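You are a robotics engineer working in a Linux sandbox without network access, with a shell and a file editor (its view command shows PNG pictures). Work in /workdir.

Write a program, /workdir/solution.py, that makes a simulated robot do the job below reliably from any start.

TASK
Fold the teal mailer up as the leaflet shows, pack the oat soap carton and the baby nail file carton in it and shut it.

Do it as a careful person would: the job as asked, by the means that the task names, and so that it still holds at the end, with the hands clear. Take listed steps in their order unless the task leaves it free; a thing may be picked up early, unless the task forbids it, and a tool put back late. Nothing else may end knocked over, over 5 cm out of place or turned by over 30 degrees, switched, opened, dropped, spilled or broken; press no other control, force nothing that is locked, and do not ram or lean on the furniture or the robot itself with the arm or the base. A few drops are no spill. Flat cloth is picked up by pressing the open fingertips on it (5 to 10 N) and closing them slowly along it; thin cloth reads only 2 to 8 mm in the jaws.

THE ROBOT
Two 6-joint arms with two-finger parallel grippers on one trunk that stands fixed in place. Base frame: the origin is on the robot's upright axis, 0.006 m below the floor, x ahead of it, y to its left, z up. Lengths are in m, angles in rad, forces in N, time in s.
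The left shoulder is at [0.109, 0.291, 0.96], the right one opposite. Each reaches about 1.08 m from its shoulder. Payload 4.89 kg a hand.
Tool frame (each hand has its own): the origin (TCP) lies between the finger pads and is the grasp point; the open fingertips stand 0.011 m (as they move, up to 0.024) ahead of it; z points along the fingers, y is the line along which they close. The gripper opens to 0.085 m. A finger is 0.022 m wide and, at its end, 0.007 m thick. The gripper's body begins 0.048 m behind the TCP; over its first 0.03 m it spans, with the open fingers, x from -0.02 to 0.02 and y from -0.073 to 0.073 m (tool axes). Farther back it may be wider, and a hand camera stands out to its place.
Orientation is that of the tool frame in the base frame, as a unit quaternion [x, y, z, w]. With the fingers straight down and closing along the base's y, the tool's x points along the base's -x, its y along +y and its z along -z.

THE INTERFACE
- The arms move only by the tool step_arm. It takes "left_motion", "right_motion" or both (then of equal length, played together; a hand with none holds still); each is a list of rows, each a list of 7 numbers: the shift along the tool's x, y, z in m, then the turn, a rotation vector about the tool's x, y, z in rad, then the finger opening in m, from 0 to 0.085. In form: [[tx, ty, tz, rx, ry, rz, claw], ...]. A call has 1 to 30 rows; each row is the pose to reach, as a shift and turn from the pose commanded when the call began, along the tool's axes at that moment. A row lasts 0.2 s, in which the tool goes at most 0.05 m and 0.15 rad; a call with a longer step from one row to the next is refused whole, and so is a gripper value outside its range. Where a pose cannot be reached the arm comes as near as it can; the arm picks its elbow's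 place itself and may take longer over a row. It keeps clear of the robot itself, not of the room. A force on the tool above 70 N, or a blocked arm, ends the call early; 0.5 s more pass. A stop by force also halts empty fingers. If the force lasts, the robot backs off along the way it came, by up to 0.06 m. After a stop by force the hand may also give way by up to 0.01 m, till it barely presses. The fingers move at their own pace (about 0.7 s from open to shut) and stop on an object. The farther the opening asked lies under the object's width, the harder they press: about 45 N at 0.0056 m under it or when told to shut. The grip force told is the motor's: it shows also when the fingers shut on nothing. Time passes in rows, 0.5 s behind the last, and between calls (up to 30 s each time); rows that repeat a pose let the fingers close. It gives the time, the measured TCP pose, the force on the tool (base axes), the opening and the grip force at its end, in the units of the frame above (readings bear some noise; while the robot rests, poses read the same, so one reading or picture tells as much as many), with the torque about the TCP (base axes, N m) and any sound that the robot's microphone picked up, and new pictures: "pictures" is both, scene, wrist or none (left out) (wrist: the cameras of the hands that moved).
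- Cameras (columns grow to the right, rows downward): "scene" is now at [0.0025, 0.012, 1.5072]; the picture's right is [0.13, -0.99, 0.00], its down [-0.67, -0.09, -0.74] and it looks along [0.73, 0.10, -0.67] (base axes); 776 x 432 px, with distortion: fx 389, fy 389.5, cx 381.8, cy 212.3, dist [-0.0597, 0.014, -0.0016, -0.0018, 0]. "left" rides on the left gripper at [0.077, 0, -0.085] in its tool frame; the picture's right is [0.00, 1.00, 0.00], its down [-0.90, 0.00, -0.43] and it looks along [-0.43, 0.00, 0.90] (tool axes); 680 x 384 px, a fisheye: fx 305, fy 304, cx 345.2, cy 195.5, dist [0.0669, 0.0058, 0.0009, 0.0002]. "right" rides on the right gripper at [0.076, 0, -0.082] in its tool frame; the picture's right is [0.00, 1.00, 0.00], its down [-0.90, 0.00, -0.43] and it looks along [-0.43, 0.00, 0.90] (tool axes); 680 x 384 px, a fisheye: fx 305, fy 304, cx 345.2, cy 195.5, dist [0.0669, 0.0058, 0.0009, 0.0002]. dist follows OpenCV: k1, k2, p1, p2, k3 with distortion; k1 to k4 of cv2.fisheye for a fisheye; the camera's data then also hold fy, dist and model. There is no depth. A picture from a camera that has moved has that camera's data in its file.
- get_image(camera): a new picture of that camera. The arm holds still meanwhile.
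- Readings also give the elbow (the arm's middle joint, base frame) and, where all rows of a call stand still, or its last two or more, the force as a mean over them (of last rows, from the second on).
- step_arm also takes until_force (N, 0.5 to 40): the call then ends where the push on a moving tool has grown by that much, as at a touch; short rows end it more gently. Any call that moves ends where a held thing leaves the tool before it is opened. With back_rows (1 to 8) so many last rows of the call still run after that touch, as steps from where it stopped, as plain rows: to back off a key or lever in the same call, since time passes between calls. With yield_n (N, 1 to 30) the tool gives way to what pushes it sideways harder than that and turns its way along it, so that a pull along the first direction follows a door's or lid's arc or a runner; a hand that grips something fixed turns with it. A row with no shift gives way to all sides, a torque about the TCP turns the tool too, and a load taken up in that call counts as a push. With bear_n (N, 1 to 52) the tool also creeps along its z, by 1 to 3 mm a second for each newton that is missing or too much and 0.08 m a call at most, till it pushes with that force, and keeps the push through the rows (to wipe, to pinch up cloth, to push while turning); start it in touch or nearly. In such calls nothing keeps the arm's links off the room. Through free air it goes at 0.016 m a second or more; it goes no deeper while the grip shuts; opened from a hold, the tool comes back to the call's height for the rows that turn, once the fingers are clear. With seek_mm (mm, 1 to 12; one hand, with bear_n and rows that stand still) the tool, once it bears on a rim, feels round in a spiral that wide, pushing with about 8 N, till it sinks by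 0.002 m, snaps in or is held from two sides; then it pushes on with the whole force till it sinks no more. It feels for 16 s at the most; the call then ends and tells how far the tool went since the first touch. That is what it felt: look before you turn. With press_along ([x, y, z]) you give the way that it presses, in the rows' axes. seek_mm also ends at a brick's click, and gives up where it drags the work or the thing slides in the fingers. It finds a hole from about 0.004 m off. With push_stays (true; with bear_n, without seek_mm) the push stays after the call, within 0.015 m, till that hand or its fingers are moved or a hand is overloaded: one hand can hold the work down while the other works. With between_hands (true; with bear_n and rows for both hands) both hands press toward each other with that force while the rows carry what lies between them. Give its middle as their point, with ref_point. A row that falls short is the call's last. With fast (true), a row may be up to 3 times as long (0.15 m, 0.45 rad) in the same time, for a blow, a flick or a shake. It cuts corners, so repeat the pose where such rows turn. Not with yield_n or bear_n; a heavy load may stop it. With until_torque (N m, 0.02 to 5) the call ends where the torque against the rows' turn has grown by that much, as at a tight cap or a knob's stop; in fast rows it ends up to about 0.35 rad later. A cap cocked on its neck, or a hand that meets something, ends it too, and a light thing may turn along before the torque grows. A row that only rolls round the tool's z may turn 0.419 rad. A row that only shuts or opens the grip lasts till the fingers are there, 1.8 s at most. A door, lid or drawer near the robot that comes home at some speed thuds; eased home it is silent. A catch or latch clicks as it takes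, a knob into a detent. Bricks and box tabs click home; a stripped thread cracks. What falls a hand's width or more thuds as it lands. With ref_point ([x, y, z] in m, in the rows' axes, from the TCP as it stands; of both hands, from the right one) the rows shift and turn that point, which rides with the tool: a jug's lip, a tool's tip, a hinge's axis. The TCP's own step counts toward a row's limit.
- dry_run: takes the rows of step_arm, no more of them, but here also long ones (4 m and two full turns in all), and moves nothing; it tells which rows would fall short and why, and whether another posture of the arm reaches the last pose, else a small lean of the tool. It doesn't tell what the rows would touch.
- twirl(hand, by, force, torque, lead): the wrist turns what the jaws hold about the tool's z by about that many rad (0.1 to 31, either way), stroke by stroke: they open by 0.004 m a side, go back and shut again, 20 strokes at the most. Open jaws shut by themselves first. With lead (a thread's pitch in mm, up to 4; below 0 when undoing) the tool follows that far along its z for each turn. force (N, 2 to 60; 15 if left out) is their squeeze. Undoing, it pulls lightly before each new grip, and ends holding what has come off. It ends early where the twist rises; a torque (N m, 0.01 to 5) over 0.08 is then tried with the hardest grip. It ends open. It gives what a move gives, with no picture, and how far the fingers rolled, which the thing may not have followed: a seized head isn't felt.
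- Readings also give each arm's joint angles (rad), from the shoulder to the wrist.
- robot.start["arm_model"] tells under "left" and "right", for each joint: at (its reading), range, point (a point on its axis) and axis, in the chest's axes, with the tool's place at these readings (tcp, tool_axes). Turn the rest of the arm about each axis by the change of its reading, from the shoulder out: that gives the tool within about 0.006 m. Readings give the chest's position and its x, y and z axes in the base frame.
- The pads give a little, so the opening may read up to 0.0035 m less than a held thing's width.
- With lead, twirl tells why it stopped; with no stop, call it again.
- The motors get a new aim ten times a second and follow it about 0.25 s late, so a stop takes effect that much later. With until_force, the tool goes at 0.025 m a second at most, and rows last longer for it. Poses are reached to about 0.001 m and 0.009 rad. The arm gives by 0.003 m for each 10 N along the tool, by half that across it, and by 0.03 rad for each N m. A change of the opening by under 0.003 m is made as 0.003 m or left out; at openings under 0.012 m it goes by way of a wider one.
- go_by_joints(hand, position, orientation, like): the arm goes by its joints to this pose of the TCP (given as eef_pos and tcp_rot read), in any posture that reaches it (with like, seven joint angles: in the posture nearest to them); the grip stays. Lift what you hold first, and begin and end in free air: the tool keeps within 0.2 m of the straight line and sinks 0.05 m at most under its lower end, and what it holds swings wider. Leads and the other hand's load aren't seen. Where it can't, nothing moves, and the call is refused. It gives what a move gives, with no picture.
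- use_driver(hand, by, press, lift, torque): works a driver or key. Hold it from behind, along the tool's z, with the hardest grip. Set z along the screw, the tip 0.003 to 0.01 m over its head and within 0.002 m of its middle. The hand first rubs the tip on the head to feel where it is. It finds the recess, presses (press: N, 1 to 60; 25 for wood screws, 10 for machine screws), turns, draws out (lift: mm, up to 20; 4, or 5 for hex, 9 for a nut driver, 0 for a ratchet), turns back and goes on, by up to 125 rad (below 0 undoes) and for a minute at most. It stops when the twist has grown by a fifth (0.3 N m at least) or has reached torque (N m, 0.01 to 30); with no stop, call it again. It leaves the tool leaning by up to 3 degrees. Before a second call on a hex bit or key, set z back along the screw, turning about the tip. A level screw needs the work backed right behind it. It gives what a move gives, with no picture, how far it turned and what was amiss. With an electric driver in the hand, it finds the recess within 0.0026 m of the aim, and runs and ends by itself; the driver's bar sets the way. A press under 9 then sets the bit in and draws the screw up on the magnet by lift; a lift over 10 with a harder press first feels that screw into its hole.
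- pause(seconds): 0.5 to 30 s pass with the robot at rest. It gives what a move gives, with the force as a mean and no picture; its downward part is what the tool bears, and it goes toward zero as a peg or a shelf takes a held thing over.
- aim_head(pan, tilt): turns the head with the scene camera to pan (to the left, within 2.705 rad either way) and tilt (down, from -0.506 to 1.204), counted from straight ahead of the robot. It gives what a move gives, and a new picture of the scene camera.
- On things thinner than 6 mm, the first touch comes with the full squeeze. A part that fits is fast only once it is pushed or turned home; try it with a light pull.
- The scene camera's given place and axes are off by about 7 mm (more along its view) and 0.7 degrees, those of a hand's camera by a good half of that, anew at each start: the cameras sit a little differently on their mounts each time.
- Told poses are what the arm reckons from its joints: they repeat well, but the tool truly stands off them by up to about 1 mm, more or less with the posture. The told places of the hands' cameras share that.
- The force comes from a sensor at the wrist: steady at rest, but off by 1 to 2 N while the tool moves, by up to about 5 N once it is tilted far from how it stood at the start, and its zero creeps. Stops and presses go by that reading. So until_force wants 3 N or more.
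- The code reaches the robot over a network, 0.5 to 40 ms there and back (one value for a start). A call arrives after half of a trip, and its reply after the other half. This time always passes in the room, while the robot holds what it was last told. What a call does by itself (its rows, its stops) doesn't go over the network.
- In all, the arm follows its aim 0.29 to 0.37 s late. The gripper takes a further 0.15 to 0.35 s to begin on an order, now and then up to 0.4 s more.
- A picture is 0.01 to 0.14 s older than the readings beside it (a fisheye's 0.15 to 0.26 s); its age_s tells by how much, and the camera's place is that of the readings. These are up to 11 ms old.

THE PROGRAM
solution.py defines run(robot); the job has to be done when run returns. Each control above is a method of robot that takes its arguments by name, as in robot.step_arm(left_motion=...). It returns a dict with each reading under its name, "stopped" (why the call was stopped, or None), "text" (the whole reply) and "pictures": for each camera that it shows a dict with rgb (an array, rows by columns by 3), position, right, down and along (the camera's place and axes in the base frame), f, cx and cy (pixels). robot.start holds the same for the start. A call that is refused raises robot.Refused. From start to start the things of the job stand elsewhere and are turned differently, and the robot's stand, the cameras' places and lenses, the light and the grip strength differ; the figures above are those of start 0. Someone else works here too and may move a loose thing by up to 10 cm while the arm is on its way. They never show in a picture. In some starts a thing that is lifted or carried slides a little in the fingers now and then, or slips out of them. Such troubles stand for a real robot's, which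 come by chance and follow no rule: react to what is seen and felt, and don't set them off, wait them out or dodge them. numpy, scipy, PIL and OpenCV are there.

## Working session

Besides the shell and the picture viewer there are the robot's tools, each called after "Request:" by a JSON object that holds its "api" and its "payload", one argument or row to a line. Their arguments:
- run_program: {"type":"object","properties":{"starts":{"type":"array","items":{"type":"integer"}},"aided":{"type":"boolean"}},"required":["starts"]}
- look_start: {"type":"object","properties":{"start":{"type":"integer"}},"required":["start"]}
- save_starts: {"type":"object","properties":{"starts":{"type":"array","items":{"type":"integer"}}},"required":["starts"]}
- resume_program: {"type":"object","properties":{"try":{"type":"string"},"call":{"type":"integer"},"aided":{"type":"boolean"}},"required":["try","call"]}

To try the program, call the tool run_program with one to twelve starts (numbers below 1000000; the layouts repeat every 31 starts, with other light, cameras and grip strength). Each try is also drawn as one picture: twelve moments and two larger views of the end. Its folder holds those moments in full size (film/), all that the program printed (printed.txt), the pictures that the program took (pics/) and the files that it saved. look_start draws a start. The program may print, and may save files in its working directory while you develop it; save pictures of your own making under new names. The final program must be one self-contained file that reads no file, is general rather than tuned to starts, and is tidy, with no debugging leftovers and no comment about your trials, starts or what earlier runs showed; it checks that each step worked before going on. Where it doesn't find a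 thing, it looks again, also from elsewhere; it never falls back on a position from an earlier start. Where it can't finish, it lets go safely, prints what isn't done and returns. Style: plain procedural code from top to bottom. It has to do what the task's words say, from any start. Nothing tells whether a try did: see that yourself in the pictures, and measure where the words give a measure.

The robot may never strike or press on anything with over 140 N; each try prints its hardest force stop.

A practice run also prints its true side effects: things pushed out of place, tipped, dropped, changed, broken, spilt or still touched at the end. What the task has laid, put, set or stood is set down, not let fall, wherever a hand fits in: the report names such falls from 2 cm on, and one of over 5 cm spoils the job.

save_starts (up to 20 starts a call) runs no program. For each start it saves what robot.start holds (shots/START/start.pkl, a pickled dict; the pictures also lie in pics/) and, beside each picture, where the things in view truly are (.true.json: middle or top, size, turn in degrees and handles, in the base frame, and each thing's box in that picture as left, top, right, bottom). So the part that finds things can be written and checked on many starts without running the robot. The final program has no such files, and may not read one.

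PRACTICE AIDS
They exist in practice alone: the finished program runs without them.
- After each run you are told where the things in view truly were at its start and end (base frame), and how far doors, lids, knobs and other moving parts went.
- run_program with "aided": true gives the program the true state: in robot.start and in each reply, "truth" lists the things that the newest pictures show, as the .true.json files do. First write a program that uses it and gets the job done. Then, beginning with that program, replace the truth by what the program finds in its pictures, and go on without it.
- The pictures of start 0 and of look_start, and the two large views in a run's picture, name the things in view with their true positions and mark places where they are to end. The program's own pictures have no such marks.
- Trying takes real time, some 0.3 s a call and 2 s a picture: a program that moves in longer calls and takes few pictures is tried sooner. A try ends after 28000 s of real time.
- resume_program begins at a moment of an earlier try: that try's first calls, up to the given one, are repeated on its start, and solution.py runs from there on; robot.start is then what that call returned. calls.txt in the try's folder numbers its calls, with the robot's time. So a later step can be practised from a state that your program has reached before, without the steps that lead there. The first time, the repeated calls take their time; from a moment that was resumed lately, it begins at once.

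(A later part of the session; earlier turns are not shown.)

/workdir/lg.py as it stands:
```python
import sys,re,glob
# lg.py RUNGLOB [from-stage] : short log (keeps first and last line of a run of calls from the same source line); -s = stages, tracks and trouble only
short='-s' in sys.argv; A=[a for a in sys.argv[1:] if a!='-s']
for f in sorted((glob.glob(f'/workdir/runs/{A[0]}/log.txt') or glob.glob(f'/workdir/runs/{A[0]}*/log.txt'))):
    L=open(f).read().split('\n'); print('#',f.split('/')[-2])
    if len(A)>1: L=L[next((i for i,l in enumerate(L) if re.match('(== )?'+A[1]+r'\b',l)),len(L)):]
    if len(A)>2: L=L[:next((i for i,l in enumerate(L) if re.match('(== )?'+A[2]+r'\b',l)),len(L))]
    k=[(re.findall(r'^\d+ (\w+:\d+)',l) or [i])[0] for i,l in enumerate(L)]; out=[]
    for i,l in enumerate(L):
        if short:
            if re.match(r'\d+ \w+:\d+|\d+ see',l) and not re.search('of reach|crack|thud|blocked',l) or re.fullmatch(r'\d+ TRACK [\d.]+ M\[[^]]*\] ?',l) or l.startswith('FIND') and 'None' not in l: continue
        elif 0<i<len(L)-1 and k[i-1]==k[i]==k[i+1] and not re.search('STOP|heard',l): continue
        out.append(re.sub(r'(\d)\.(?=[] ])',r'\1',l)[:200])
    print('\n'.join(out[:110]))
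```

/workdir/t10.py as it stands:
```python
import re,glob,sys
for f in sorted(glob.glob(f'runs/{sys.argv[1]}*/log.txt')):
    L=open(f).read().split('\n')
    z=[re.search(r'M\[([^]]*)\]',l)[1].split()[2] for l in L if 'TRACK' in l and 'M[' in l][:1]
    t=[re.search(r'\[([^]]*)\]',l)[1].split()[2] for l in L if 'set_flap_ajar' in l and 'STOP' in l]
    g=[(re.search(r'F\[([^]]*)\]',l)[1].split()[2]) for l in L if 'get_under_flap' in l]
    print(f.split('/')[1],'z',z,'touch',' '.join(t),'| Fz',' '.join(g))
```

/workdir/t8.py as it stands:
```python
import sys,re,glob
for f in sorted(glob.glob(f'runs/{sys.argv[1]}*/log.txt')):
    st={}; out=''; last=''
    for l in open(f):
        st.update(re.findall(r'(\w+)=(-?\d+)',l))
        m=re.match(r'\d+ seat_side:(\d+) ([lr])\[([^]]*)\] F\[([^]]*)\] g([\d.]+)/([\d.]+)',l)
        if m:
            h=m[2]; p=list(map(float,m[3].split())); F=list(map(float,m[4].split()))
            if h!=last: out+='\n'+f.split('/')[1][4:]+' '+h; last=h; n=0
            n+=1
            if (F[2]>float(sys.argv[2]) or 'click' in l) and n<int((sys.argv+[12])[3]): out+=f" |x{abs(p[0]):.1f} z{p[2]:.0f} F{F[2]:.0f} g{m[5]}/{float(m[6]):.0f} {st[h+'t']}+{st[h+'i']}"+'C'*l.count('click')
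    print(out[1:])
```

Request:
{"api": "run_program", "payload": {
  "starts": [157,160,164,175,180,186,190,194],
  "aided": true
}}

```text
start 157: the program ran to its end; ended at 640 s after 356 calls; force stops 0; side effects: none; picture: runs/074_start157/film.png
truly, at the start (base frame, m): teal mailer middle [0.698, 0.174, 0.75], turned -65.0 degrees; oat soap carton middle [0.667, -0.31, 0.763], turned -38.0 degrees; teal mailer inside top [0.701, 0.175, 0.752], turned -65.0 degrees; baby nail file carton middle [0.739, -0.366, 0.761], turned -38.0 degrees; teal mailer left front ear middle [0.57, 0.241, 0.75], turned to -0.0 degrees (shut 90.0, open 0.0); teal mailer front wall middle [0.618, 0.137, 0.75], turned to -0.0 degrees (shut 90.0, open 0.0); gift tray middle [0.703, -0.338, 0.754], turned -38.0 degrees; teal mailer left outer wall middle [0.645, 0.287, 0.75], turned to -0.0 degrees (shut 90.0, open 0.0); teal mailer left wall top middle [0.63, 0.318, 0.75], turned to -0.0 degrees (shut 90.0, open 0.0); teal mailer right front ear middle [0.668, 0.033, 0.75], turned to -0.0 degrees (shut 90.0, open 0.0); teal mailer left inner wall middle [0.615, 0.35, 0.75], turned to -0.0 degrees (shut 90.0, open 0.0); teal mailer right outer wall middle [0.75, 0.06, 0.75], turned to 0.0 degrees (shut 90.0, open 0.0); teal mailer left back ear middle [0.727, 0.314, 0.75], turned to 0.0 degrees (shut 90.0, open 0.0); teal mailer back wall middle [0.777, 0.211, 0.75], turned to -0.0 degrees (shut 90.0, open 0.0); teal mailer right wall top middle [0.765, 0.029, 0.75], turned to -0.0 degrees (shut 90.0, open 0.0); teal mailer right back ear middle [0.825, 0.106, 0.75], turned to 0.0 degrees (shut 90.0, open 0.0)
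truly, at the end (base frame, m): teal mailer middle [0.691, 0.177, 0.75], turned -93.0 degrees; teal mailer right wall top middle [0.687, 0.087, 0.814], turned to 83.0 degrees (shut 90.0, open 0.0); teal mailer left wall top middle [0.695, 0.267, 0.813], turned to 92.3 degrees (shut 90.0, open 0.0); teal mailer right outer wall middle [0.687, 0.084, 0.782], turned to 89.7 degrees (shut 90.0, open 0.0); teal mailer left outer wall middle [0.695, 0.271, 0.782], turned to 89.6 degrees (shut 90.0, open 0.0); teal mailer right lid wing middle [0.689, 0.094, 0.788], turned to 87.9 degrees (shut 90.0, open 0.0); teal mailer right inner wall middle [0.688, 0.09, 0.783], turned to 97.3 degrees (shut 90.0, open 0.0); teal mailer left inner wall middle [0.695, 0.264, 0.782], turned to 87.2 degrees (shut 90.0, open 0.0); teal mailer lid middle [0.692, 0.177, 0.811], turned to 91.2 degrees (shut 90.0, open 0.0); teal mailer front wall middle [0.635, 0.18, 0.781], turned to 89.2 degrees (shut 90.0, open 0.0); gift tray middle [0.703, -0.338, 0.754], turned -38.0 degrees
truly, parts that move: teal mailer left front ear turns from 90 (shut) to 0 (open) degrees: -0 at the start, -0 to 143.9 on the way, 89.5 at the end; teal mailer front wall turns from 90 (shut) to 0 (open) degrees: -0 at the start, -0 to 131.5 on the way, 89.2 at the end; teal mailer left outer wall turns from 90 (shut) to 0 (open) degrees: -0 at the start, -0 to 90.6 on the way, 89.6 at the end; teal mailer left wall top turns from 90 (shut) to 0 (open) degrees: -0 at the start, -0.3 to 94.5 on the way, 92.3 at the end; teal mailer right front ear turns from 90 (shut) to 0 (open) degrees: -0 at the start, -0 to 141.8 on the way, 89.5 at the end; teal mailer left inner wall turns from 90 (shut) to 0 (open) degrees: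 -0 at the start, -0 to 142.7 on the way, 87.2 at the end; teal mailer right outer wall turns from 90 (shut) to 0 (open) degrees: 0 at the start, 0 to 90.5 on the way, 89.7 at the end; teal mailer left back ear turns from 90 (shut) to 0 (open) degrees: 0 at the start, 0 to 144.2 on the way, 89.5 at the end

start 160: the program ran to its end; ended at 658 s after 357 calls; force stops 2, the hardest at 82 N; side effects: none; picture: runs/074_start160/film.png
truly, at the start (base frame, m): teal mailer middle [0.609, 0.355, 0.748], turned -38.0 degrees; oat soap carton middle [0.732, 0.027, 0.761], turned -41.0 degrees; teal mailer inside top [0.611, 0.358, 0.75], turned -38.0 degrees; baby nail file carton middle [0.802, -0.034, 0.761], turned -41.0 degrees; teal mailer left inner wall middle [0.457, 0.475, 0.748], turned to -0.0 degrees (shut 90.0, open 0.0); teal mailer left wall top middle [0.484, 0.454, 0.748], turned to -0.0 degrees (shut 90.0, open 0.0); teal mailer left outer wall middle [0.511, 0.433, 0.748], turned to 0.0 degrees (shut 90.0, open 0.0); teal mailer left back ear middle [0.573, 0.494, 0.748], turned to 0.0 degrees (shut 90.0, open 0.0); teal mailer left front ear middle [0.465, 0.358, 0.748], turned to -0.0 degrees (shut 90.0, open 0.0); teal mailer left lid wing middle [0.635, 0.557, 0.748], turned to 0.0 degrees (shut 90.0, open 0.0); gift tray middle [0.767, -0.004, 0.752], turned -41.0 degrees; teal mailer back wall middle [0.664, 0.424, 0.748], turned to -0.0 degrees (shut 90.0, open 0.0); teal mailer front wall middle [0.555, 0.286, 0.748], turned to -0.0 degrees (shut 90.0, open 0.0); teal mailer right front ear middle [0.645, 0.216, 0.748], turned to -0.0 degrees (shut 90.0, open 0.0); teal mailer lid middle [0.717, 0.492, 0.748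], turned to -0.0 degrees (shut 90.0, open 0.0); teal mailer tuck flap middle [0.768, 0.557, 0.748], turned to -0.0 degrees (shut 90.0, open 0.0)
truly, at the end (base frame, m): teal mailer middle [0.678, 0.323, 0.748], turned -82.0 degrees; teal mailer right wall top middle [0.69, 0.233, 0.812], turned to 83.5 degrees (shut 90.0, open 0.0); teal mailer left wall top middle [0.665, 0.412, 0.811], turned to 93.4 degrees (shut 90.0, open 0.0); teal mailer right outer wall middle [0.691, 0.23, 0.78], turned to 89.6 degrees (shut 90.0, open 0.0); teal mailer left outer wall middle [0.665, 0.415, 0.78], turned to 89.6 degrees (shut 90.0, open 0.0); teal mailer right lid wing middle [0.69, 0.241, 0.786], turned to 87.9 degrees (shut 90.0, open 0.0); teal mailer right inner wall middle [0.69, 0.237, 0.781], turned to 96.9 degrees (shut 90.0, open 0.0); teal mailer left inner wall middle [0.666, 0.408, 0.78], turned to 86.0 degrees (shut 90.0, open 0.0); teal mailer lid middle [0.678, 0.323, 0.809], turned to 91.3 degrees (shut 90.0, open 0.0); teal mailer front wall middle [0.621, 0.315, 0.78], turned to 89.3 degrees (shut 90.0, open 0.0); gift tray middle [0.767, -0.004, 0.752], turned -41.0 degrees
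truly, parts that move: teal mailer left inner wall turns from 90 (shut) to 0 (open) degrees: -0 at the start, -0 to 140.6 on the way, 86 at the end; teal mailer left wall top turns from 90 (shut) to 0 (open) degrees: -0 at the start, -0.2 to 95.1 on the way, 93.4 at the end; teal mailer left outer wall turns from 90 (shut) to 0 (open) degrees: 0 at the start, 0 to 90.6 on the way, 89.6 at the end; teal mailer left back ear turns from 90 (shut) to 0 (open) degrees: 0 at the start, -4.7 to 144.1 on the way, 89.5 at the end; teal mailer left front ear turns from 90 (shut) to 0 (open) degrees: -0 at the start, -0 to 144.6 on the way, 89.5 at the end; teal mailer left lid wing turns from 90 (shut) to 0 (open) degrees: 0 at the start, 0 to 94.4 on the way, 88.9 at the end; teal mailer back wall turns from 90 (shut) to 0 (open) degrees: -0 at the start, -0 to 136.5 on the way, 91.1 at the end; teal mailer front wall turns from 90 (shut) to 0 (open) degrees: -0 at the start, -0 to 131.1 on the way, 89.3 at the end

start 164: the program ran to its end; ended at 679 s after 359 calls; force stops 0; side effects: none; picture: runs/074_start164/film.png
truly, at the start (base frame, m): teal mailer middle [0.683, 0.18, 0.744], turned -85.0 degrees; oat soap carton middle [0.685, -0.233, 0.758], turned -19.0 degrees; teal mailer inside top [0.687, 0.18, 0.745], turned -85.0 degrees; baby nail file carton middle [0.78, -0.266, 0.755], turned -19.0 degrees; gift tray middle [0.733, -0.249, 0.747], turned -19.0 degrees; teal mailer front wall middle [0.595, 0.173, 0.744], turned to -0.0 degrees (shut 90.0, open 0.0); teal mailer left front ear middle [0.587, 0.287, 0.744], turned to -0.0 degrees (shut 90.0, open 0.0); teal mailer right front ear middle [0.606, 0.058, 0.744], turned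 to -0.0 degrees (shut 90.0, open 0.0); teal mailer left outer wall middle [0.672, 0.304, 0.744], turned to 0.0 degrees (shut 90.0, open 0.0); teal mailer left wall top middle [0.669, 0.339, 0.744], turned to -0.0 degrees (shut 90.0, open 0.0); teal mailer left inner wall middle [0.667, 0.373, 0.744], turned to -0.0 degrees (shut 90.0, open 0.0); teal mailer right outer wall middle [0.693, 0.055, 0.744], turned to 0.0 degrees (shut 90.0, open 0.0); teal mailer right inner wall middle [0.698, -0.014, 0.744], turned to -0.0 degrees (shut 90.0, open 0.0); teal mailer back wall middle [0.77, 0.187, 0.744], turned to -0.0 degrees (shut 90.0, open 0.0); teal mailer right wall top middle [0.696, 0.021, 0.744], turned to -0.0 degrees (shut 90.0, open 0.0); teal mailer left back ear middle [0.759, 0.302, 0.744], turned to 0.0 degrees (shut 90.0, open 0.0)
truly, at the end (base frame, m): teal mailer middle [0.685, 0.195, 0.744], turned -97.0 degrees; teal mailer right wall top middle [0.674, 0.105, 0.807], turned to 82.6 degrees (shut 90.0, open 0.0); teal mailer left wall top middle [0.696, 0.284, 0.807], turned to 93.4 degrees (shut 90.0, open 0.0); teal mailer left outer wall middle [0.696, 0.288, 0.776], turned to 89.6 degrees (shut 90.0, open 0.0); teal mailer right outer wall middle [0.674, 0.102, 0.776], turned to 89.7 degrees (shut 90.0, open 0.0); teal mailer right lid wing middle [0.676, 0.113, 0.781], turned to 87.9 degrees (shut 90.0, open 0.0); teal mailer right inner wall middle [0.674, 0.109, 0.777], turned to 97.7 degrees (shut 90.0, open 0.0); teal mailer left inner wall middle [0.696, 0.281, 0.776], turned to 86.0 degrees (shut 90.0, open 0.0); teal mailer lid middle [0.685, 0.195, 0.805], turned to 91.3 degrees (shut 90.0, open 0.0); teal mailer front wall middle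 [0.629, 0.202, 0.775], turned to 89.3 degrees (shut 90.0, open 0.0); gift tray middle [0.732, -0.249, 0.747], turned -19.0 degrees
truly, parts that move: teal mailer front wall turns from 90 (shut) to 0 (open) degrees: -0 at the start, -0 to 127.4 on the way, 89.3 at the end; teal mailer left front ear turns from 90 (shut) to 0 (open) degrees: -0 at the start, -0 to 145.4 on the way, 89.5 at the end; teal mailer right front ear turns from 90 (shut) to 0 (open) degrees: -0 at the start, -0 to 142 on the way, 89.5 at the end; teal mailer left outer wall turns from 90 (shut) to 0 (open) degrees: 0 at the start, 0 to 90.5 on the way, 89.6 at the end; teal mailer left wall top turns from 90 (shut) to 0 (open) degrees: -0 at the start, -0.4 to 95.1 on the way, 93.4 at the end; teal mailer left inner wall turns from 90 (shut) to 0 (open) degrees: -0 at the start, -0 to 140.6 on the way, 86 at the end; teal mailer right outer wall turns from 90 (shut) to 0 (open) degrees: 0 at the start, 0 to 90.5 on the way, 89.7 at the end; teal mailer right inner wall turns from 90 (shut) to 0 (open) degrees: -0 at the start, -0 to 139.4 on the way, 97.7 at the end

start 175: the program ran to its end; ended at 636 s after 358 calls; force stops 0; side effects: none; picture: runs/074_start175/film.png
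truly, at the start (base frame, m): teal mailer middle [0.671, 0.029, 0.734], turned -117.0 degrees; oat soap carton middle [0.669, -0.31, 0.746], turned -96.0 degrees; teal mailer inside top [0.675, 0.027, 0.735], turned -117.0 degrees; baby nail file carton middle [0.659, -0.402, 0.745], turned -96.0 degrees; gift tray middle [0.664, -0.356, 0.738], turned -96.0 degrees; teal mailer front wall middle [0.593, 0.068, 0.734], turned to -0.0 degrees (shut 90.0, open 0.0); teal mailer left front ear middle [0.646, 0.17, 0.734], turned to -0.0 degrees (shut 90.0, open 0.0); teal mailer right front ear middle [0.542, -0.035, 0.734], turned to -0.0 degrees (shut 90.0, open 0.0); teal mailer left outer wall middle [0.728, 0.14, 0.734], turned to 0.0 degrees (shut 90.0, open 0.0); teal mailer left wall top middle [0.744, 0.171, 0.734], turned to -0.0 degrees (shut 90.0, open 0.0); teal mailer left inner wall middle [0.759, 0.202, 0.734], turned to -0.0 degrees (shut 90.0, open 0.0); teal mailer right outer wall middle [0.615, -0.083, 0.734], turned to 0.0 degrees (shut 90.0, open 0.0); teal mailer right inner wall middle [0.583, -0.144, 0.734], turned to -0.0 degrees (shut 90.0, open 0.0); teal mailer back wall middle [0.75, -0.011, 0.734], turned to -0.0 degrees (shut 90.0, open 0.0); teal mailer left back ear middle [0.801, 0.092, 0.734], turned to 0.0 degrees (shut 90.0, open 0.0); teal mailer right wall top middle [0.599, -0.114, 0.734], turned to -0.0 degrees (shut 90.0, open 0.0)
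truly, at the end (base frame, m): teal mailer middle [0.675, 0.038, 0.734], turned -107.0 degrees; teal mailer right wall top middle [0.649, -0.049, 0.797], turned to 92.3 degrees (shut 90.0, open 0.0); teal mailer left wall top middle [0.701, 0.124, 0.797], turned to 81.8 degrees (shut 90.0, open 0.0); teal mailer right outer wall middle [0.648, -0.052, 0.766], turned to 89.6 degrees (shut 90.0, open 0.0); teal mailer left outer wall middle [0.701, 0.127, 0.766], turned to 89.6 degrees (shut 90.0, open 0.0); teal mailer right lid wing middle [0.652, -0.042, 0.771], turned to 87.9 degrees (shut 90.0, open 0.0); teal mailer right inner wall middle [0.649, -0.046, 0.766], turned to 88.1 degrees (shut 90.0, open 0.0); teal mailer left inner wall middle [0.699, 0.12, 0.767], turned to 97.5 degrees (shut 90.0, open 0.0); teal mailer lid middle [0.675, 0.037, 0.795], turned to 91.3 degrees (shut 90.0, open 0.0); teal mailer front wall middle [0.62, 0.054, 0.765], turned to 89.3 degrees (shut 90.0, open 0.0); gift tray middle [0.664, -0.356, 0.738], turned -96.0 degrees
truly, parts that move: teal mailer front wall turns from 90 (shut) to 0 (open) degrees: -0 at the start, -0 to 125.7 on the way, 89.3 at the end; teal mailer left front ear turns from 90 (shut) to 0 (open) degrees: -0 at the start, -0 to 144.8 on the way, 89.5 at the end; teal mailer right front ear turns from 90 (shut) to 0 (open) degrees: -0 at the start, -0 to 142.6 on the way, 89.5 at the end; teal mailer left outer wall turns from 90 (shut) to 0 (open) degrees: 0 at the start, 0 to 90.5 on the way, 89.6 at the end; teal mailer left wall top turns from 90 (shut) to 0 (open) degrees: -0 at the start, -0.2 to 83.1 on the way, 81.8 at the end; teal mailer left inner wall turns from 90 (shut) to 0 (open) degrees: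 -0 at the start, -0 to 140.5 on the way, 97.5 at the end; teal mailer right outer wall turns from 90 (shut) to 0 (open) degrees: 0 at the start, 0 to 90.5 on the way, 89.6 at the end; teal mailer right inner wall turns from 90 (shut) to 0 (open) degrees: -0 at the start, -0 to 139.4 on the way, 88.1 at the end

start 180: the program ran to its end; ended at 676 s after 361 calls; force stops 0; side effects: none; picture: runs/074_start180/film.png
truly, at the start (base frame, m): teal mailer middle [0.625, 0.153, 0.734], turned -66.0 degrees; oat soap carton middle [0.821, -0.18, 0.748], turned -174.0 degrees; teal mailer inside top [0.628, 0.155, 0.736], turned -66.0 degrees; baby nail file carton middle [0.724, -0.19, 0.746], turned -174.0 degrees; teal mailer left back ear middle [0.656, 0.294, 0.734], turned to 0.0 degrees (shut 90.0, open 0.0); teal mailer left lid wing middle [0.741, 0.321, 0.734], turned to 0.0 degrees (shut 90.0, open 0.0); teal mailer left wall top middle [0.559, 0.299, 0.734], turned to -0.0 degrees (shut 90.0, open 0.0); teal mailer left inner wall middle [0.545, 0.33, 0.734], turned to -0.0 degrees (shut 90.0, open 0.0); teal mailer left outer wall middle [0.573, 0.267, 0.734], turned to 0.0 degrees (shut 90.0, open 0.0); teal mailer back wall middle [0.705, 0.189, 0.734], turned to -0.0 degrees (shut 90.0, open 0.0); teal mailer lid middle [0.784, 0.225, 0.734], turned to -0.0 degrees (shut 90.0, open 0.0); teal mailer left front ear middle [0.498, 0.223, 0.734], turned to -0.0 degrees (shut 90.0, open 0.0); teal mailer tuck flap middle [0.859, 0.259, 0.734], turned to -0.0 degrees (shut 90.0, open 0.0); teal mailer front wall middle [0.545, 0.117, 0.734], turned to -0.0 degrees (shut 90.0, open 0.0); teal mailer right front ear middle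 [0.593, 0.013, 0.734], turned to -0.0 degrees (shut 90.0, open 0.0); teal mailer right lid wing middle [0.827, 0.129, 0.734], turned to 0.0 degrees (shut 90.0, open 0.0)
truly, at the end (base frame, m): teal mailer middle [0.634, 0.161, 0.734], turned -84.0 degrees; teal mailer right wall top middle [0.645, 0.071, 0.798], turned to 83.0 degrees (shut 90.0, open 0.0); teal mailer left wall top middle [0.624, 0.25, 0.798], turned to 84.8 degrees (shut 90.0, open 0.0); teal mailer right outer wall middle [0.645, 0.068, 0.766], turned to 89.7 degrees (shut 90.0, open 0.0); teal mailer left outer wall middle [0.624, 0.254, 0.766], turned to 89.6 degrees (shut 90.0, open 0.0); teal mailer right lid wing middle [0.645, 0.078, 0.772], turned to 87.9 degrees (shut 90.0, open 0.0); teal mailer right inner wall middle [0.644, 0.074, 0.767], turned to 97.4 degrees (shut 90.0, open 0.0); teal mailer left inner wall middle [0.625, 0.246, 0.767], turned to 94.5 degrees (shut 90.0, open 0.0); teal mailer lid middle [0.635, 0.161, 0.795], turned to 91.3 degrees (shut 90.0, open 0.0); teal mailer front wall middle [0.578, 0.154, 0.766], turned to 89.3 degrees (shut 90.0, open 0.0); gift tray middle [0.773, -0.185, 0.738], turned -174.0 degrees
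truly, parts that move: teal mailer left back ear turns from 90 (shut) to 0 (open) degrees: 0 at the start, 0 to 143.7 on the way, 89.5 at the end; teal mailer left lid wing turns from 90 (shut) to 0 (open) degrees: 0 at the start, 0 to 94.9 on the way, 89 at the end; teal mailer left wall top turns from 90 (shut) to 0 (open) degrees: -0 at the start, -0.2 to 86.4 on the way, 84.8 at the end; teal mailer left inner wall turns from 90 (shut) to 0 (open) degrees: -0 at the start, -0 to 141 on the way, 94.5 at the end; teal mailer left outer wall turns from 90 (shut) to 0 (open) degrees: 0 at the start, 0 to 90.5 on the way, 89.6 at the end; teal mailer back wall turns from 90 (shut) to 0 (open) degrees: -0 at the start, -0 to 131.2 on the way, 91.1 at the end; teal mailer lid turns from 90 (shut) to 0 (open) degrees: -0 at the start, -66.8 to 91.3 on the way, 91.3 at the end; teal mailer left front ear turns from 90 (shut) to 0 (open) degrees: -0 at the start, -0 to 143.9 on the way, 89.5 at the end

start 186: the program ran to its end; ended at 695 s after 370 calls; force stops 0; side effects: none; picture: runs/074_start186/film.png
truly, at the start (base frame, m): teal mailer middle [0.777, 0.3, 0.748], turned -110.0 degrees; oat soap carton middle [0.978, 0.012, 0.76], turned -155.0 degrees; teal mailer inside top [0.781, 0.298, 0.749], turned -110.0 degrees; baby nail file carton middle [0.887, -0.031, 0.759], turned -155.0 degrees; teal mailer front wall middle [0.695, 0.33, 0.748], turned to -0.0 degrees (shut 90.0, open 0.0); teal mailer right front ear middle [0.656, 0.222, 0.748], turned to -0.0 degrees (shut 90.0, open 0.0); teal mailer left front ear middle [0.736, 0.438, 0.748], turned to -0.0 degrees (shut 90.0, open 0.0); teal mailer right inner wall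 middle [0.71, 0.118, 0.748], turned to -0.0 degrees (shut 90.0, open 0.0); gift tray middle [0.932, -0.009, 0.751], turned -155.0 degrees; teal mailer right outer wall middle [0.734, 0.182, 0.748], turned to 0.0 degrees (shut 90.0, open 0.0); teal mailer right wall top middle [0.722, 0.15, 0.748], turned to -0.0 degrees (shut 90.0, open 0.0); teal mailer left outer wall middle [0.821, 0.417, 0.748], turned to 0.0 degrees (shut 90.0, open 0.0); teal mailer left wall top middle [0.833, 0.449, 0.748], turned to -0.0 degrees (shut 90.0, open 0.0)
truly, at the end (base frame, m): teal mailer middle [0.747, 0.221, 0.748], turned -89.0 degrees; teal mailer right wall top middle [0.749, 0.131, 0.811], turned to 82.9 degrees (shut 90.0, open 0.0); teal mailer left wall top middle [0.745, 0.311, 0.811], turned to 81.9 degrees (shut 90.0, open 0.0); teal mailer right outer wall middle [0.749, 0.128, 0.779], turned to 89.7 degrees (shut 90.0, open 0.0); teal mailer left outer wall middle [0.745, 0.315, 0.779], turned to 89.6 degrees (shut 90.0, open 0.0); teal mailer right lid wing middle [0.75, 0.138, 0.785], turned to 87.9 degrees (shut 90.0, open 0.0); teal mailer right inner wall middle [0.749, 0.134, 0.78], turned to 97.5 degrees (shut 90.0, open 0.0); teal mailer left inner wall middle [0.745, 0.308, 0.781], turned to 97.4 degrees (shut 90.0, open 0.0); teal mailer lid middle [0.747, 0.221, 0.808], turned to 91.2 degrees (shut 90.0, open 0.0); teal mailer front wall middle [0.69, 0.22, 0.779], turned to 89.2 degrees (shut 90.0, open 0.0); gift tray middle [0.932, -0.009, 0.751], turned -155.0 degrees
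truly, parts that move: teal mailer front wall turns from 90 (shut) to 0 (open) degrees: -0 at the start, -0 to 127.5 on the way, 89.2 at the end; teal mailer right front ear turns from 90 (shut) to 0 (open) degrees: -0 at the start, -0 to 142.5 on the way, 89.5 at the end; teal mailer left front ear turns from 90 (shut) to 0 (open) degrees: -0 at the start, -0 to 144.4 on the way, 89.5 at the end; teal mailer right inner wall turns from 90 (shut) to 0 (open) degrees: -0 at the start, -0 to 141.3 on the way, 97.5 at the end; teal mailer right outer wall turns from 90 (shut) to 0 (open) degrees: 0 at the start, 0 to 90.5 on the way, 89.7 at the end; teal mailer right wall top turns from 90 (shut) to 0 (open) degrees: -0 at the start, -0 to 82.9 on the way, 82.9 at the end; teal mailer left outer wall turns from 90 (shut) to 0 (open) degrees: 0 at the start, 0 to 90.5 on the way, 89.6 at the end; teal mailer left wall top turns from 90 (shut) to 0 (open) degrees: -0 at the start, -0.2 to 83.4 on the way, 81.9 at the end

start 190: the program ran to its end; ended at 694 s after 376 calls; force stops 0; side effects: none; picture: runs/074_start190/film.png
truly, at the start (base frame, m): teal mailer middle [0.656, 0.315, 0.734], turned -77.0 degrees; oat soap carton middle [0.824, -0.005, 0.747], turned -129.0 degrees; teal mailer inside top [0.66, 0.316, 0.736], turned -77.0 degrees; baby nail file carton middle [0.766, -0.076, 0.745], turned -129.0 degrees; teal mailer left front ear middle [0.546, 0.409, 0.734], turned to -0.0 degrees (shut 90.0, open 0.0); teal mailer left outer wall middle [0.629, 0.437, 0.734], turned to 0.0 degrees (shut 90.0, open 0.0); teal mailer left wall top middle [0.621, 0.471, 0.734], turned to -0.0 degrees (shut 90.0, open 0.0); teal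 mailer left inner wall middle [0.614, 0.505, 0.734], turned to -0.0 degrees (shut 90.0, open 0.0); teal mailer front wall middle [0.571, 0.296, 0.734], turned to -0.0 degrees (shut 90.0, open 0.0); teal mailer left back ear middle [0.716, 0.447, 0.734], turned to 0.0 degrees (shut 90.0, open 0.0); teal mailer back wall middle [0.742, 0.335, 0.734], turned to -0.0 degrees (shut 90.0, open 0.0); gift tray middle [0.795, -0.041, 0.738], turned -129.0 degrees; teal mailer left lid wing middle [0.804, 0.456, 0.734], turned to 0.0 degrees (shut 90.0, open 0.0); teal mailer right front ear middle [0.597, 0.184, 0.734], turned to -0.0 degrees (shut 90.0, open 0.0); teal mailer right outer wall middle [0.684, 0.193, 0.734], turned to 0.0 degrees (shut 90.0, open 0.0); teal mailer lid middle [0.826, 0.354, 0.734], turned to -0.0 degrees (shut 90.0, open 0.0)
truly, at the end (base frame, m): teal mailer middle [0.672, 0.266, 0.734], turned -89.0 degrees; teal mailer right wall top middle [0.674, 0.176, 0.798], turned to 82.6 degrees (shut 90.0, open 0.0); teal mailer left wall top middle [0.671, 0.356, 0.798], turned to 79.0 degrees (shut 90.0, open 0.0); teal mailer right outer wall middle [0.674, 0.172, 0.766], turned to 89.7 degrees (shut 90.0, open 0.0); teal mailer left outer wall middle [0.671, 0.359, 0.766], turned to 89.7 degrees (shut 90.0, open 0.0); teal mailer right lid wing middle [0.674, 0.183, 0.772], turned to 87.9 degrees (shut 90.0, open 0.0); teal mailer right inner wall middle [0.673, 0.179, 0.767], turned to 97.8 degrees (shut 90.0, open 0.0); teal mailer left inner wall middle [0.671, 0.352, 0.767], turned to 100.3 degrees (shut 90.0, open 0.0); teal mailer lid middle [0.673, 0.266, 0.795], turned to 91.3 degrees (shut 90.0, open 0.0); teal mailer front wall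 middle [0.615, 0.265, 0.765], turned to 89.3 degrees (shut 90.0, open 0.0); gift tray middle [0.795, -0.041, 0.738], turned -129.0 degrees
truly, parts that move: teal mailer left front ear turns from 90 (shut) to 0 (open) degrees: -0 at the start, -0 to 144 on the way, 89.5 at the end; teal mailer left outer wall turns from 90 (shut) to 0 (open) degrees: 0 at the start, 0 to 90.5 on the way, 89.7 at the end; teal mailer left wall top turns from 90 (shut) to 0 (open) degrees: -0 at the start, -0.2 to 80.2 on the way, 79 at the end; teal mailer left inner wall turns from 90 (shut) to 0 (open) degrees: -0 at the start, -0 to 141.2 on the way, 100.3 at the end; teal mailer front wall turns from 90 (shut) to 0 (open) degrees: -0 at the start, -0 to 128.2 on the way, 89.3 at the end; teal mailer left back ear turns from 90 (shut) to 0 (open) degrees: 0 at the start, 0 to 142.6 on the way, 89.5 at the end; teal mailer back wall turns from 90 (shut) to 0 (open) degrees: -0 at the start, -0 to 128.6 on the way, 91 at the end; teal mailer left lid wing turns from 90 (shut) to 0 (open) degrees: 0 at the start, 0 to 94.5 on the way, 89 at the end

start 194: the program ran to its end; ended at 667 s after 365 calls; force stops 0; side effects: none; picture: runs/074_start194/film.png
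truly, at the start (base frame, m): teal mailer middle [0.648, 0.282, 0.738], turned -46.0 degrees; oat soap carton middle [0.864, -0.102, 0.752], turned 56.0 degrees; teal mailer inside top [0.651, 0.285, 0.74], turned -46.0 degrees; baby nail file carton middle [0.922, -0.017, 0.75], turned 56.0 degrees; teal mailer left back ear middle [0.631, 0.425, 0.738], turned to 0.0 degrees (shut 90.0, open 0.0); teal mailer left lid wing middle [0.702, 0.479, 0.738], turned to 0.0 degrees (shut 90.0, open 0.0); teal mailer left outer wall middle [0.562, 0.373, 0.738], turned to 0.0 degrees (shut 90.0, open 0.0); teal mailer left wall top middle [0.538, 0.398, 0.738], turned to -0.0 degrees (shut 90.0, open 0.0); teal mailer back wall middle [0.712, 0.343, 0.738], turned to -0.0 degrees (shut 90.0, open 0.0); teal mailer lid middle [0.774, 0.403, 0.738], turned to -0.0 degrees (shut 90.0, open 0.0); teal mailer left inner wall middle [0.514, 0.423, 0.738], turned to -0.0 degrees (shut 90.0, open 0.0); teal mailer tuck flap middle [0.834, 0.46, 0.738], turned to -0.0 degrees (shut 90.0, open 0.0); teal mailer left front ear middle [0.506, 0.306, 0.738], turned to -0.0 degrees (shut 90.0, open 0.0); teal mailer front wall middle [0.585, 0.222, 0.738], turned to -0.0 degrees (shut 90.0, open 0.0); teal mailer right lid wing middle [0.847, 0.327, 0.738], turned to 0.0 degrees (shut 90.0, open 0.0); teal mailer right back ear middle [0.79, 0.259, 0.738], turned to 0.0 degrees (shut 90.0, open 0.0)
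truly, at the end (base frame, m): teal mailer middle [0.672, 0.272, 0.738], turned -82.0 degrees; teal mailer right wall top middle [0.684, 0.183, 0.801], turned to 92.5 degrees (shut 90.0, open 0.0); teal mailer left wall top middle [0.66, 0.362, 0.801], turned to 93.5 degrees (shut 90.0, open 0.0); teal mailer right outer wall middle [0.684, 0.18, 0.77], turned to 89.6 degrees (shut 90.0, open 0.0); teal mailer left outer wall middle [0.659, 0.365, 0.77], turned to 89.6 degrees (shut 90.0, open 0.0); teal mailer right lid wing middle [0.684, 0.19, 0.776], turned to 87.9 degrees (shut 90.0, open 0.0); teal mailer right inner wall middle [0.683, 0.186, 0.77], turned to 87.9 degrees (shut 90.0, open 0.0); teal mailer left inner wall middle [0.66, 0.358, 0.77], turned to 86.1 degrees (shut 90.0, open 0.0); teal mailer lid middle [0.672, 0.272, 0.799], turned to 91.2 degrees (shut 90.0, open 0.0); teal mailer front wall middle [0.615, 0.265, 0.77], turned to 89.2 degrees (shut 90.0, open 0.0); gift tray middle [0.893, -0.06, 0.742], turned 56.0 degrees
truly, parts that move: teal mailer left back ear turns from 90 (shut) to 0 (open) degrees: 0 at the start, -1.5 to 145.2 on the way, 89.5 at the end; teal mailer left lid wing turns from 90 (shut) to 0 (open) degrees: 0 at the start, 0 to 93.9 on the way, 88.7 at the end; teal mailer left outer wall turns from 90 (shut) to 0 (open) degrees: 0 at the start, 0 to 90.5 on the way, 89.6 at the end; teal mailer left wall top turns from 90 (shut) to 0 (open) degrees: -0 at the start, -0.3 to 95.1 on the way, 93.5 at the end; teal mailer back wall turns from 90 (shut) to 0 (open) degrees: -0 at the start, -0 to 134.3 on the way, 91.1 at the end; teal mailer lid turns from 90 (shut) to 0 (open) degrees: -0 at the start, -70.6 to 91.3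 on the way, 91.2 at the end; teal mailer left inner wall turns from 90 (shut) to 0 (open) degrees: -0 at the start, -0 to 140.4 on the way, 86.1 at the end; teal mailer tuck flap turns from 90 (shut) to 0 (open) degrees: -0 at the start, -0 to 119.7 on the way, 88.4 at the end
```

```bash
cd /workdir; cp dev/main.py dev/good074.py; for r in runs/074_*; do echo $r $(grep -c FAILED $r/log.txt) $(grep -o " H[0-9]*" $r/log.txt | tr -d ' H' | sort -n | sed -n '1p;$p'); grep -n "passed its limit at [6-9]" $r/log.txt | cut -c1-200; done; python3 lg.py 074_start160 45 68 | cut -c1-150; python3 t10.py 074; python3 t8.py 074 50 30
```

```text
runs/074_start157 0 44 48
runs/074_start160 0 36 48
43:62 swing:876 l[-98.4 28.8 110.8] F[2.9 4. 7.4] g3.3/75.5 STOP stopped in row 13 (right hand): the force on the tool passed its limit at 82 N (the readings are from after the stop) M[-0.3 -8.4 1.4 2
46:65 swing:876 l[-97.8 43.7 113.7] F[-1.2 4.4 2.4] g3.3/75.7 STOP stopped in row 7 (right hand): the force on the tool passed its limit at 70 N (the readings are from after the stop) M[-6.4 -11.9 1.4
runs/074_start164 0 44 48
runs/074_start175 0 43 47
runs/074_start180 0 43 48
runs/074_start186 0 45 50
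runs/074_start190 0 43 48
runs/074_start194 0 45 52
# 074_start160
45 bear_down:616 r[-0.1 -15 9.2] F[4.8 -9.3 33.1] g0.0/71.8 
47 TRACK 0.01 M[1.9 -0.5 1.4 0.2 0 ]
48 get_under_flap:859 l[-136.8 171.6 29 ] F[-0.5 1.6 1.1] g43.9/0.0 H48 
49 get_under_flap:860 l[-107.8 171.9 21 ] F[-2.2 1 5 ] g43.9/0.1 H46 
50 fold_back_wall:894 l[-93.5 171.7 19.8] F[2.3 0.8 2.2] g2.6/76.4 H47 lw=52
53 TRACK 0.01 M[1.4 -0.5 1.4 0.3 0 ]
54 swing:876 l[-95 66 120] F[-2.4 8.5 1.7] g2.6/76.3 H47 M[0.4 -0.3 1.4 0.3 0 ] back=80 lid=-7
57 TRACK 0.01 M[0.8 -0.4 1.4 0.1 0 ]
58 swing:876 l[-95.1 137.5 74.4] F[-0.1 6.5 0.6] g2.6/76.1 H46 back=64 lid=-66
61 TRACK 0.01 M[0.8 -0.4 1.4 0.2 0 ]
62 swing:876 l[-98.4 28.8 110.8] F[2.9 4 7.4] g3.3/75.5 STOP stopped in row 13 (right hand): the force on the tool passed its limit at 82 N (the readi
63 bear_down:616 r[-2.9 -16.6 9.6] F[2.7 -9.5 28.8] g0.0/71.7 M[-2 -11 1.4 3.2 0 ] back=117
64 swing:880 l[-98.1 21.1 101.2] F[-7.2 3.2 9.9] g3.6/76.1 H36 M[-4.9 -10.3 1.4 -3.8 0 ] lw=57 back=136 lid=-81 lbe=-5 rbe=-5
65 swing:876 l[-97.8 43.7 113.7] F[-1.2 4.4 2.4] g3.3/75.7 STOP stopped in row 7 (right hand): the force on the tool passed its limit at 70 N (the rea
66 bear_down:616 r[-2.5 -14.1 9.7] F[6 -9 29] g0.0/72.3 
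67 swing:880 l[-94.2 86.5 115.2] F[0.3 2.4 6.1] g3.6/76.2 H36 M[-6.1 -11 1.4 -4.8 0 ] back=84 lid=-43
074_start157 z ['0.9'] touch 5.1 5.1 5.3 | Fz -1.3 4.5 -1.3 2.2 3.7 4.9
074_start160 z ['1.4'] touch 5.5 5.6 5.2 | Fz 1.1 5. 1.4 6.4 -2.2 -1.1
074_start164 z ['0.7'] touch 4.8 4.7 4.5 | Fz 0.1 6.5 0.1 3.4 -1.6 -1.8
074_start175 z ['1.8'] touch 5.9 5.7 5.4 | Fz -3.2 0.3 -2.8 1.7 -0.5 2.5
074_start180 z ['1.4'] touch 4.8 4.9 4.5 | Fz 1. 5.8 0.6 4.4 0.5 4.2
074_start186 z ['-0.2'] touch 3.7 3.7 3.6 | Fz -0.8 5.9 -0.3 5.5 -0.3 2.5
074_start190 z ['0.3'] touch 4.4 4.1 4.9 | Fz 0.3 5.3 0.2 4.1 -0.3 0.6
074_start194 z ['1.7'] touch 6.2 5.7 5.5 | Fz 0.6 4.5 0.7 4.1 -0.6 0.9
start157 l |x93.2 z15 F4 g9.9/9 94+86CC
start157 r |x91.2 z18 F35 g9.6/9 80+100CC
start160 l |x92.9 z15 F48 g11.9/0 95+85CC
start160 r |x91.8 z18 F38 g9.6/9 80+100CC
start164 l |x91.8 z16 F55 g12.4/0 72+108 |x91.7 z13 F61 g12.4/0 95+85CC
start164 r |x91.3 z18 F29 g9.7/10 80+100CC
start175 l |x90.2 z18 F35 g9.9/6 82+99CC
start175 r |x91.2 z15 F40 g11.9/0 94+86CC
start180 l |x92.6 z16 F38 g9.5/7 86+95CC
start180 r |x91.3 z17 F31 g9.5/6 82+98CC
start186 l |x93.8 z15 F39 g9.7/5 82+98CC
start186 r |x91.4 z16 F38 g9.7/6 79+102CC
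start190 l |x89.8 z17 F28 g9.6/8 80+100CC
start190 r |x91.2 z17 F21 g9.6/4 81+99CC
start194 l |x91.8 z15 F48 g11.9/0 95+85CC
start194 r |x90.1 z15 F40 g11.5/1 94+86CC
```

```bash
cd /workdir; cat lay.py | head -50; cat dev/off.py; cat dev/kin.py | head -60
```

```text
from dev.off import *
S=pickle.load(open('dev/survey.pkl','rb'))
def placed(s):
    st,T=shot(s); k,e,tray,_=S[s]; tr=truth(T); d=np.array([tr['x']-k['x'],tr['y']-k['y']])
    known.update(tr); known['edge']=(e[0]+d,e[1]); t=T.get('gift tray')
    known['tray']=np.float32(tray+d) if t is None else cv2.boxPoints((tuple(np.array(t['centre'][:2])*1000),(215,145),t['yaw']))
    w,dd,h=93.3,56.5,63
    outline = [[*p, 0] for panel in pattern(known).values() for p in panel[3]]+[[w + 2 * h + 30, y, 0] for y in (-25, 0, 25)]
    work = [(LEFT, [-w, 2 * dd + h + 10, 30], turn('y', -8) * DOWN), (LEFT, [-45, 18, 100], DOWN), (RIGHT, [w, 0, 100], DOWN)]
    known.update(best_place(outline,work,[dd+38])); return T
def sing(hand,t):
    o,mid,i=wrist_points(hand,*t[:2]); return np.degrees(np.arccos(abs(unit(mid-i)@t[1].apply(UP))))
def boxed():
    known['locked']=[h for h in HINGES[4:] if 'wing' not in h]; known.update(dict.fromkeys(known['locked'],90),front=88,back=88,lid=-25); known['left wing']=30
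def true_carton(T,n):
    t=T[n]; return dict(x=t['centre'][0]*1000,y=t['centre'][1]*1000,z=known['z']+3,yaw=t['yaw'],wide=t['size'][0]*1000,long=t['size'][1]*1000,high=t['size'][2]*1000)
def joints(hand,t):
    o,mid,i=wrist_points(hand,*t[:2]); n=unit(mid-i)*SIDE[hand]; f=np.cross(n,UP); e=i-shoulder(hand); D=np.linalg.norm(e)
    q2=np.arctan2(e@f,e[2])-np.arccos(np.clip((425**2+D*D-392**2)/(2*425*D),-1,1)); q3=np.pi-np.arccos(np.clip((425**2+392**2-D*D)/(2*425*392),-1,1))
    a=o-mid; return np.array([q2,q3,q2+q3+np.arctan2(a[2],a@f)])
import sys,json,pickle,os,time; sys.path.insert(0,'/workdir/dev')
import numpy as np, cv2, main as m
from main import *
np.set_printoptions(precision=1,suppress=True,linewidth=200)
ALL=sorted(map(int,os.listdir('/workdir/shots')))
def shot(s):
    st=pickle.load(open(f'/workdir/shots/{s}/start.pkl','rb')); T={}
    for c in ('scene','left','right'): T.update({t['name']:t for t in json.load(open(f'/workdir/shots/{s}/pics/000_{c}.true.json'))['things']})
    arm.now=st; arm.model=st['arm_model']; known.clear(); known.update(dict.fromkeys(HINGES,0.),wide=93.3,deep=56.5,high=63.,packed=[],locked=[])
    return st,T
def truth(T):
    t=T['teal mailer']; return dict(x=t['centre'][0]*1000,y=t['centre'][1]*1000,z=(t['centre'][2]+sum(t['foot_top_z']))*1000/3-1.5,yaw=t['yaw'])
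def tile(tiles,n,f='/workdir/a.png'):
    tiles=list(tiles)
    while len(tiles)%n: tiles.append(tiles[0]*0)
    cv2.imwrite(f,np.vstack([np.hstack(tiles[i:i+n]) for i in range(0,len(tiles),n)])[:,:,::-1])
import glob
def load(f):
    d=pickle.load(open(f,'rb')); arm.now=d['now']; arm.model=d['model']; known.clear(); known.update({'packed':[],'locked':[],**d['known']})
    return make_view(d['camera'],dict(d['pic'],rgb=cv2.imdecode(d['pic']['rgb'],1))),{t['name']:t for t in d['truth']}
import numpy as np
def ik(h,p,Rw):
    s=1 if h=='left' else -1; B=np.array([.06,.42*s,.96]); M=Rw.as_matrix(); z=M[:,2]
    W=p-.242*z; d=W-B; a=np.arctan2(d[1],d[0])+s*np.arcsin(.127/np.hypot(d[0],d[1]))
    f=np.array([np.cos(a),np.sin(a),0]); n=np.array([-f[1],f[0],0]); a5=np.cross(z,n); sing=np.linalg.norm(a5); a5/=sing
    P5=W-.1*a5; P4=P5+s*.127*n; e=P4-B; D=np.linalg.norm(e)
    q2=np.arctan2(e@f,e[2])-np.arccos(np.clip((.425**2+D*D-.392**2)/(2*.425*D),-1,1))
    E=B+.425*(np.sin(q2)*f+[0,0,np.cos(q2)])
    q7=np.arctan2(np.cross(-a5,M[:,0])@z,-a5@M[:,0])
    return dict(D=D,sing=np.degrees(np.arcsin(min(1,sing))),q7=np.degrees(q7),W=W,P5=P5,P4=P4,E=E,a5=a5,n=n)
```

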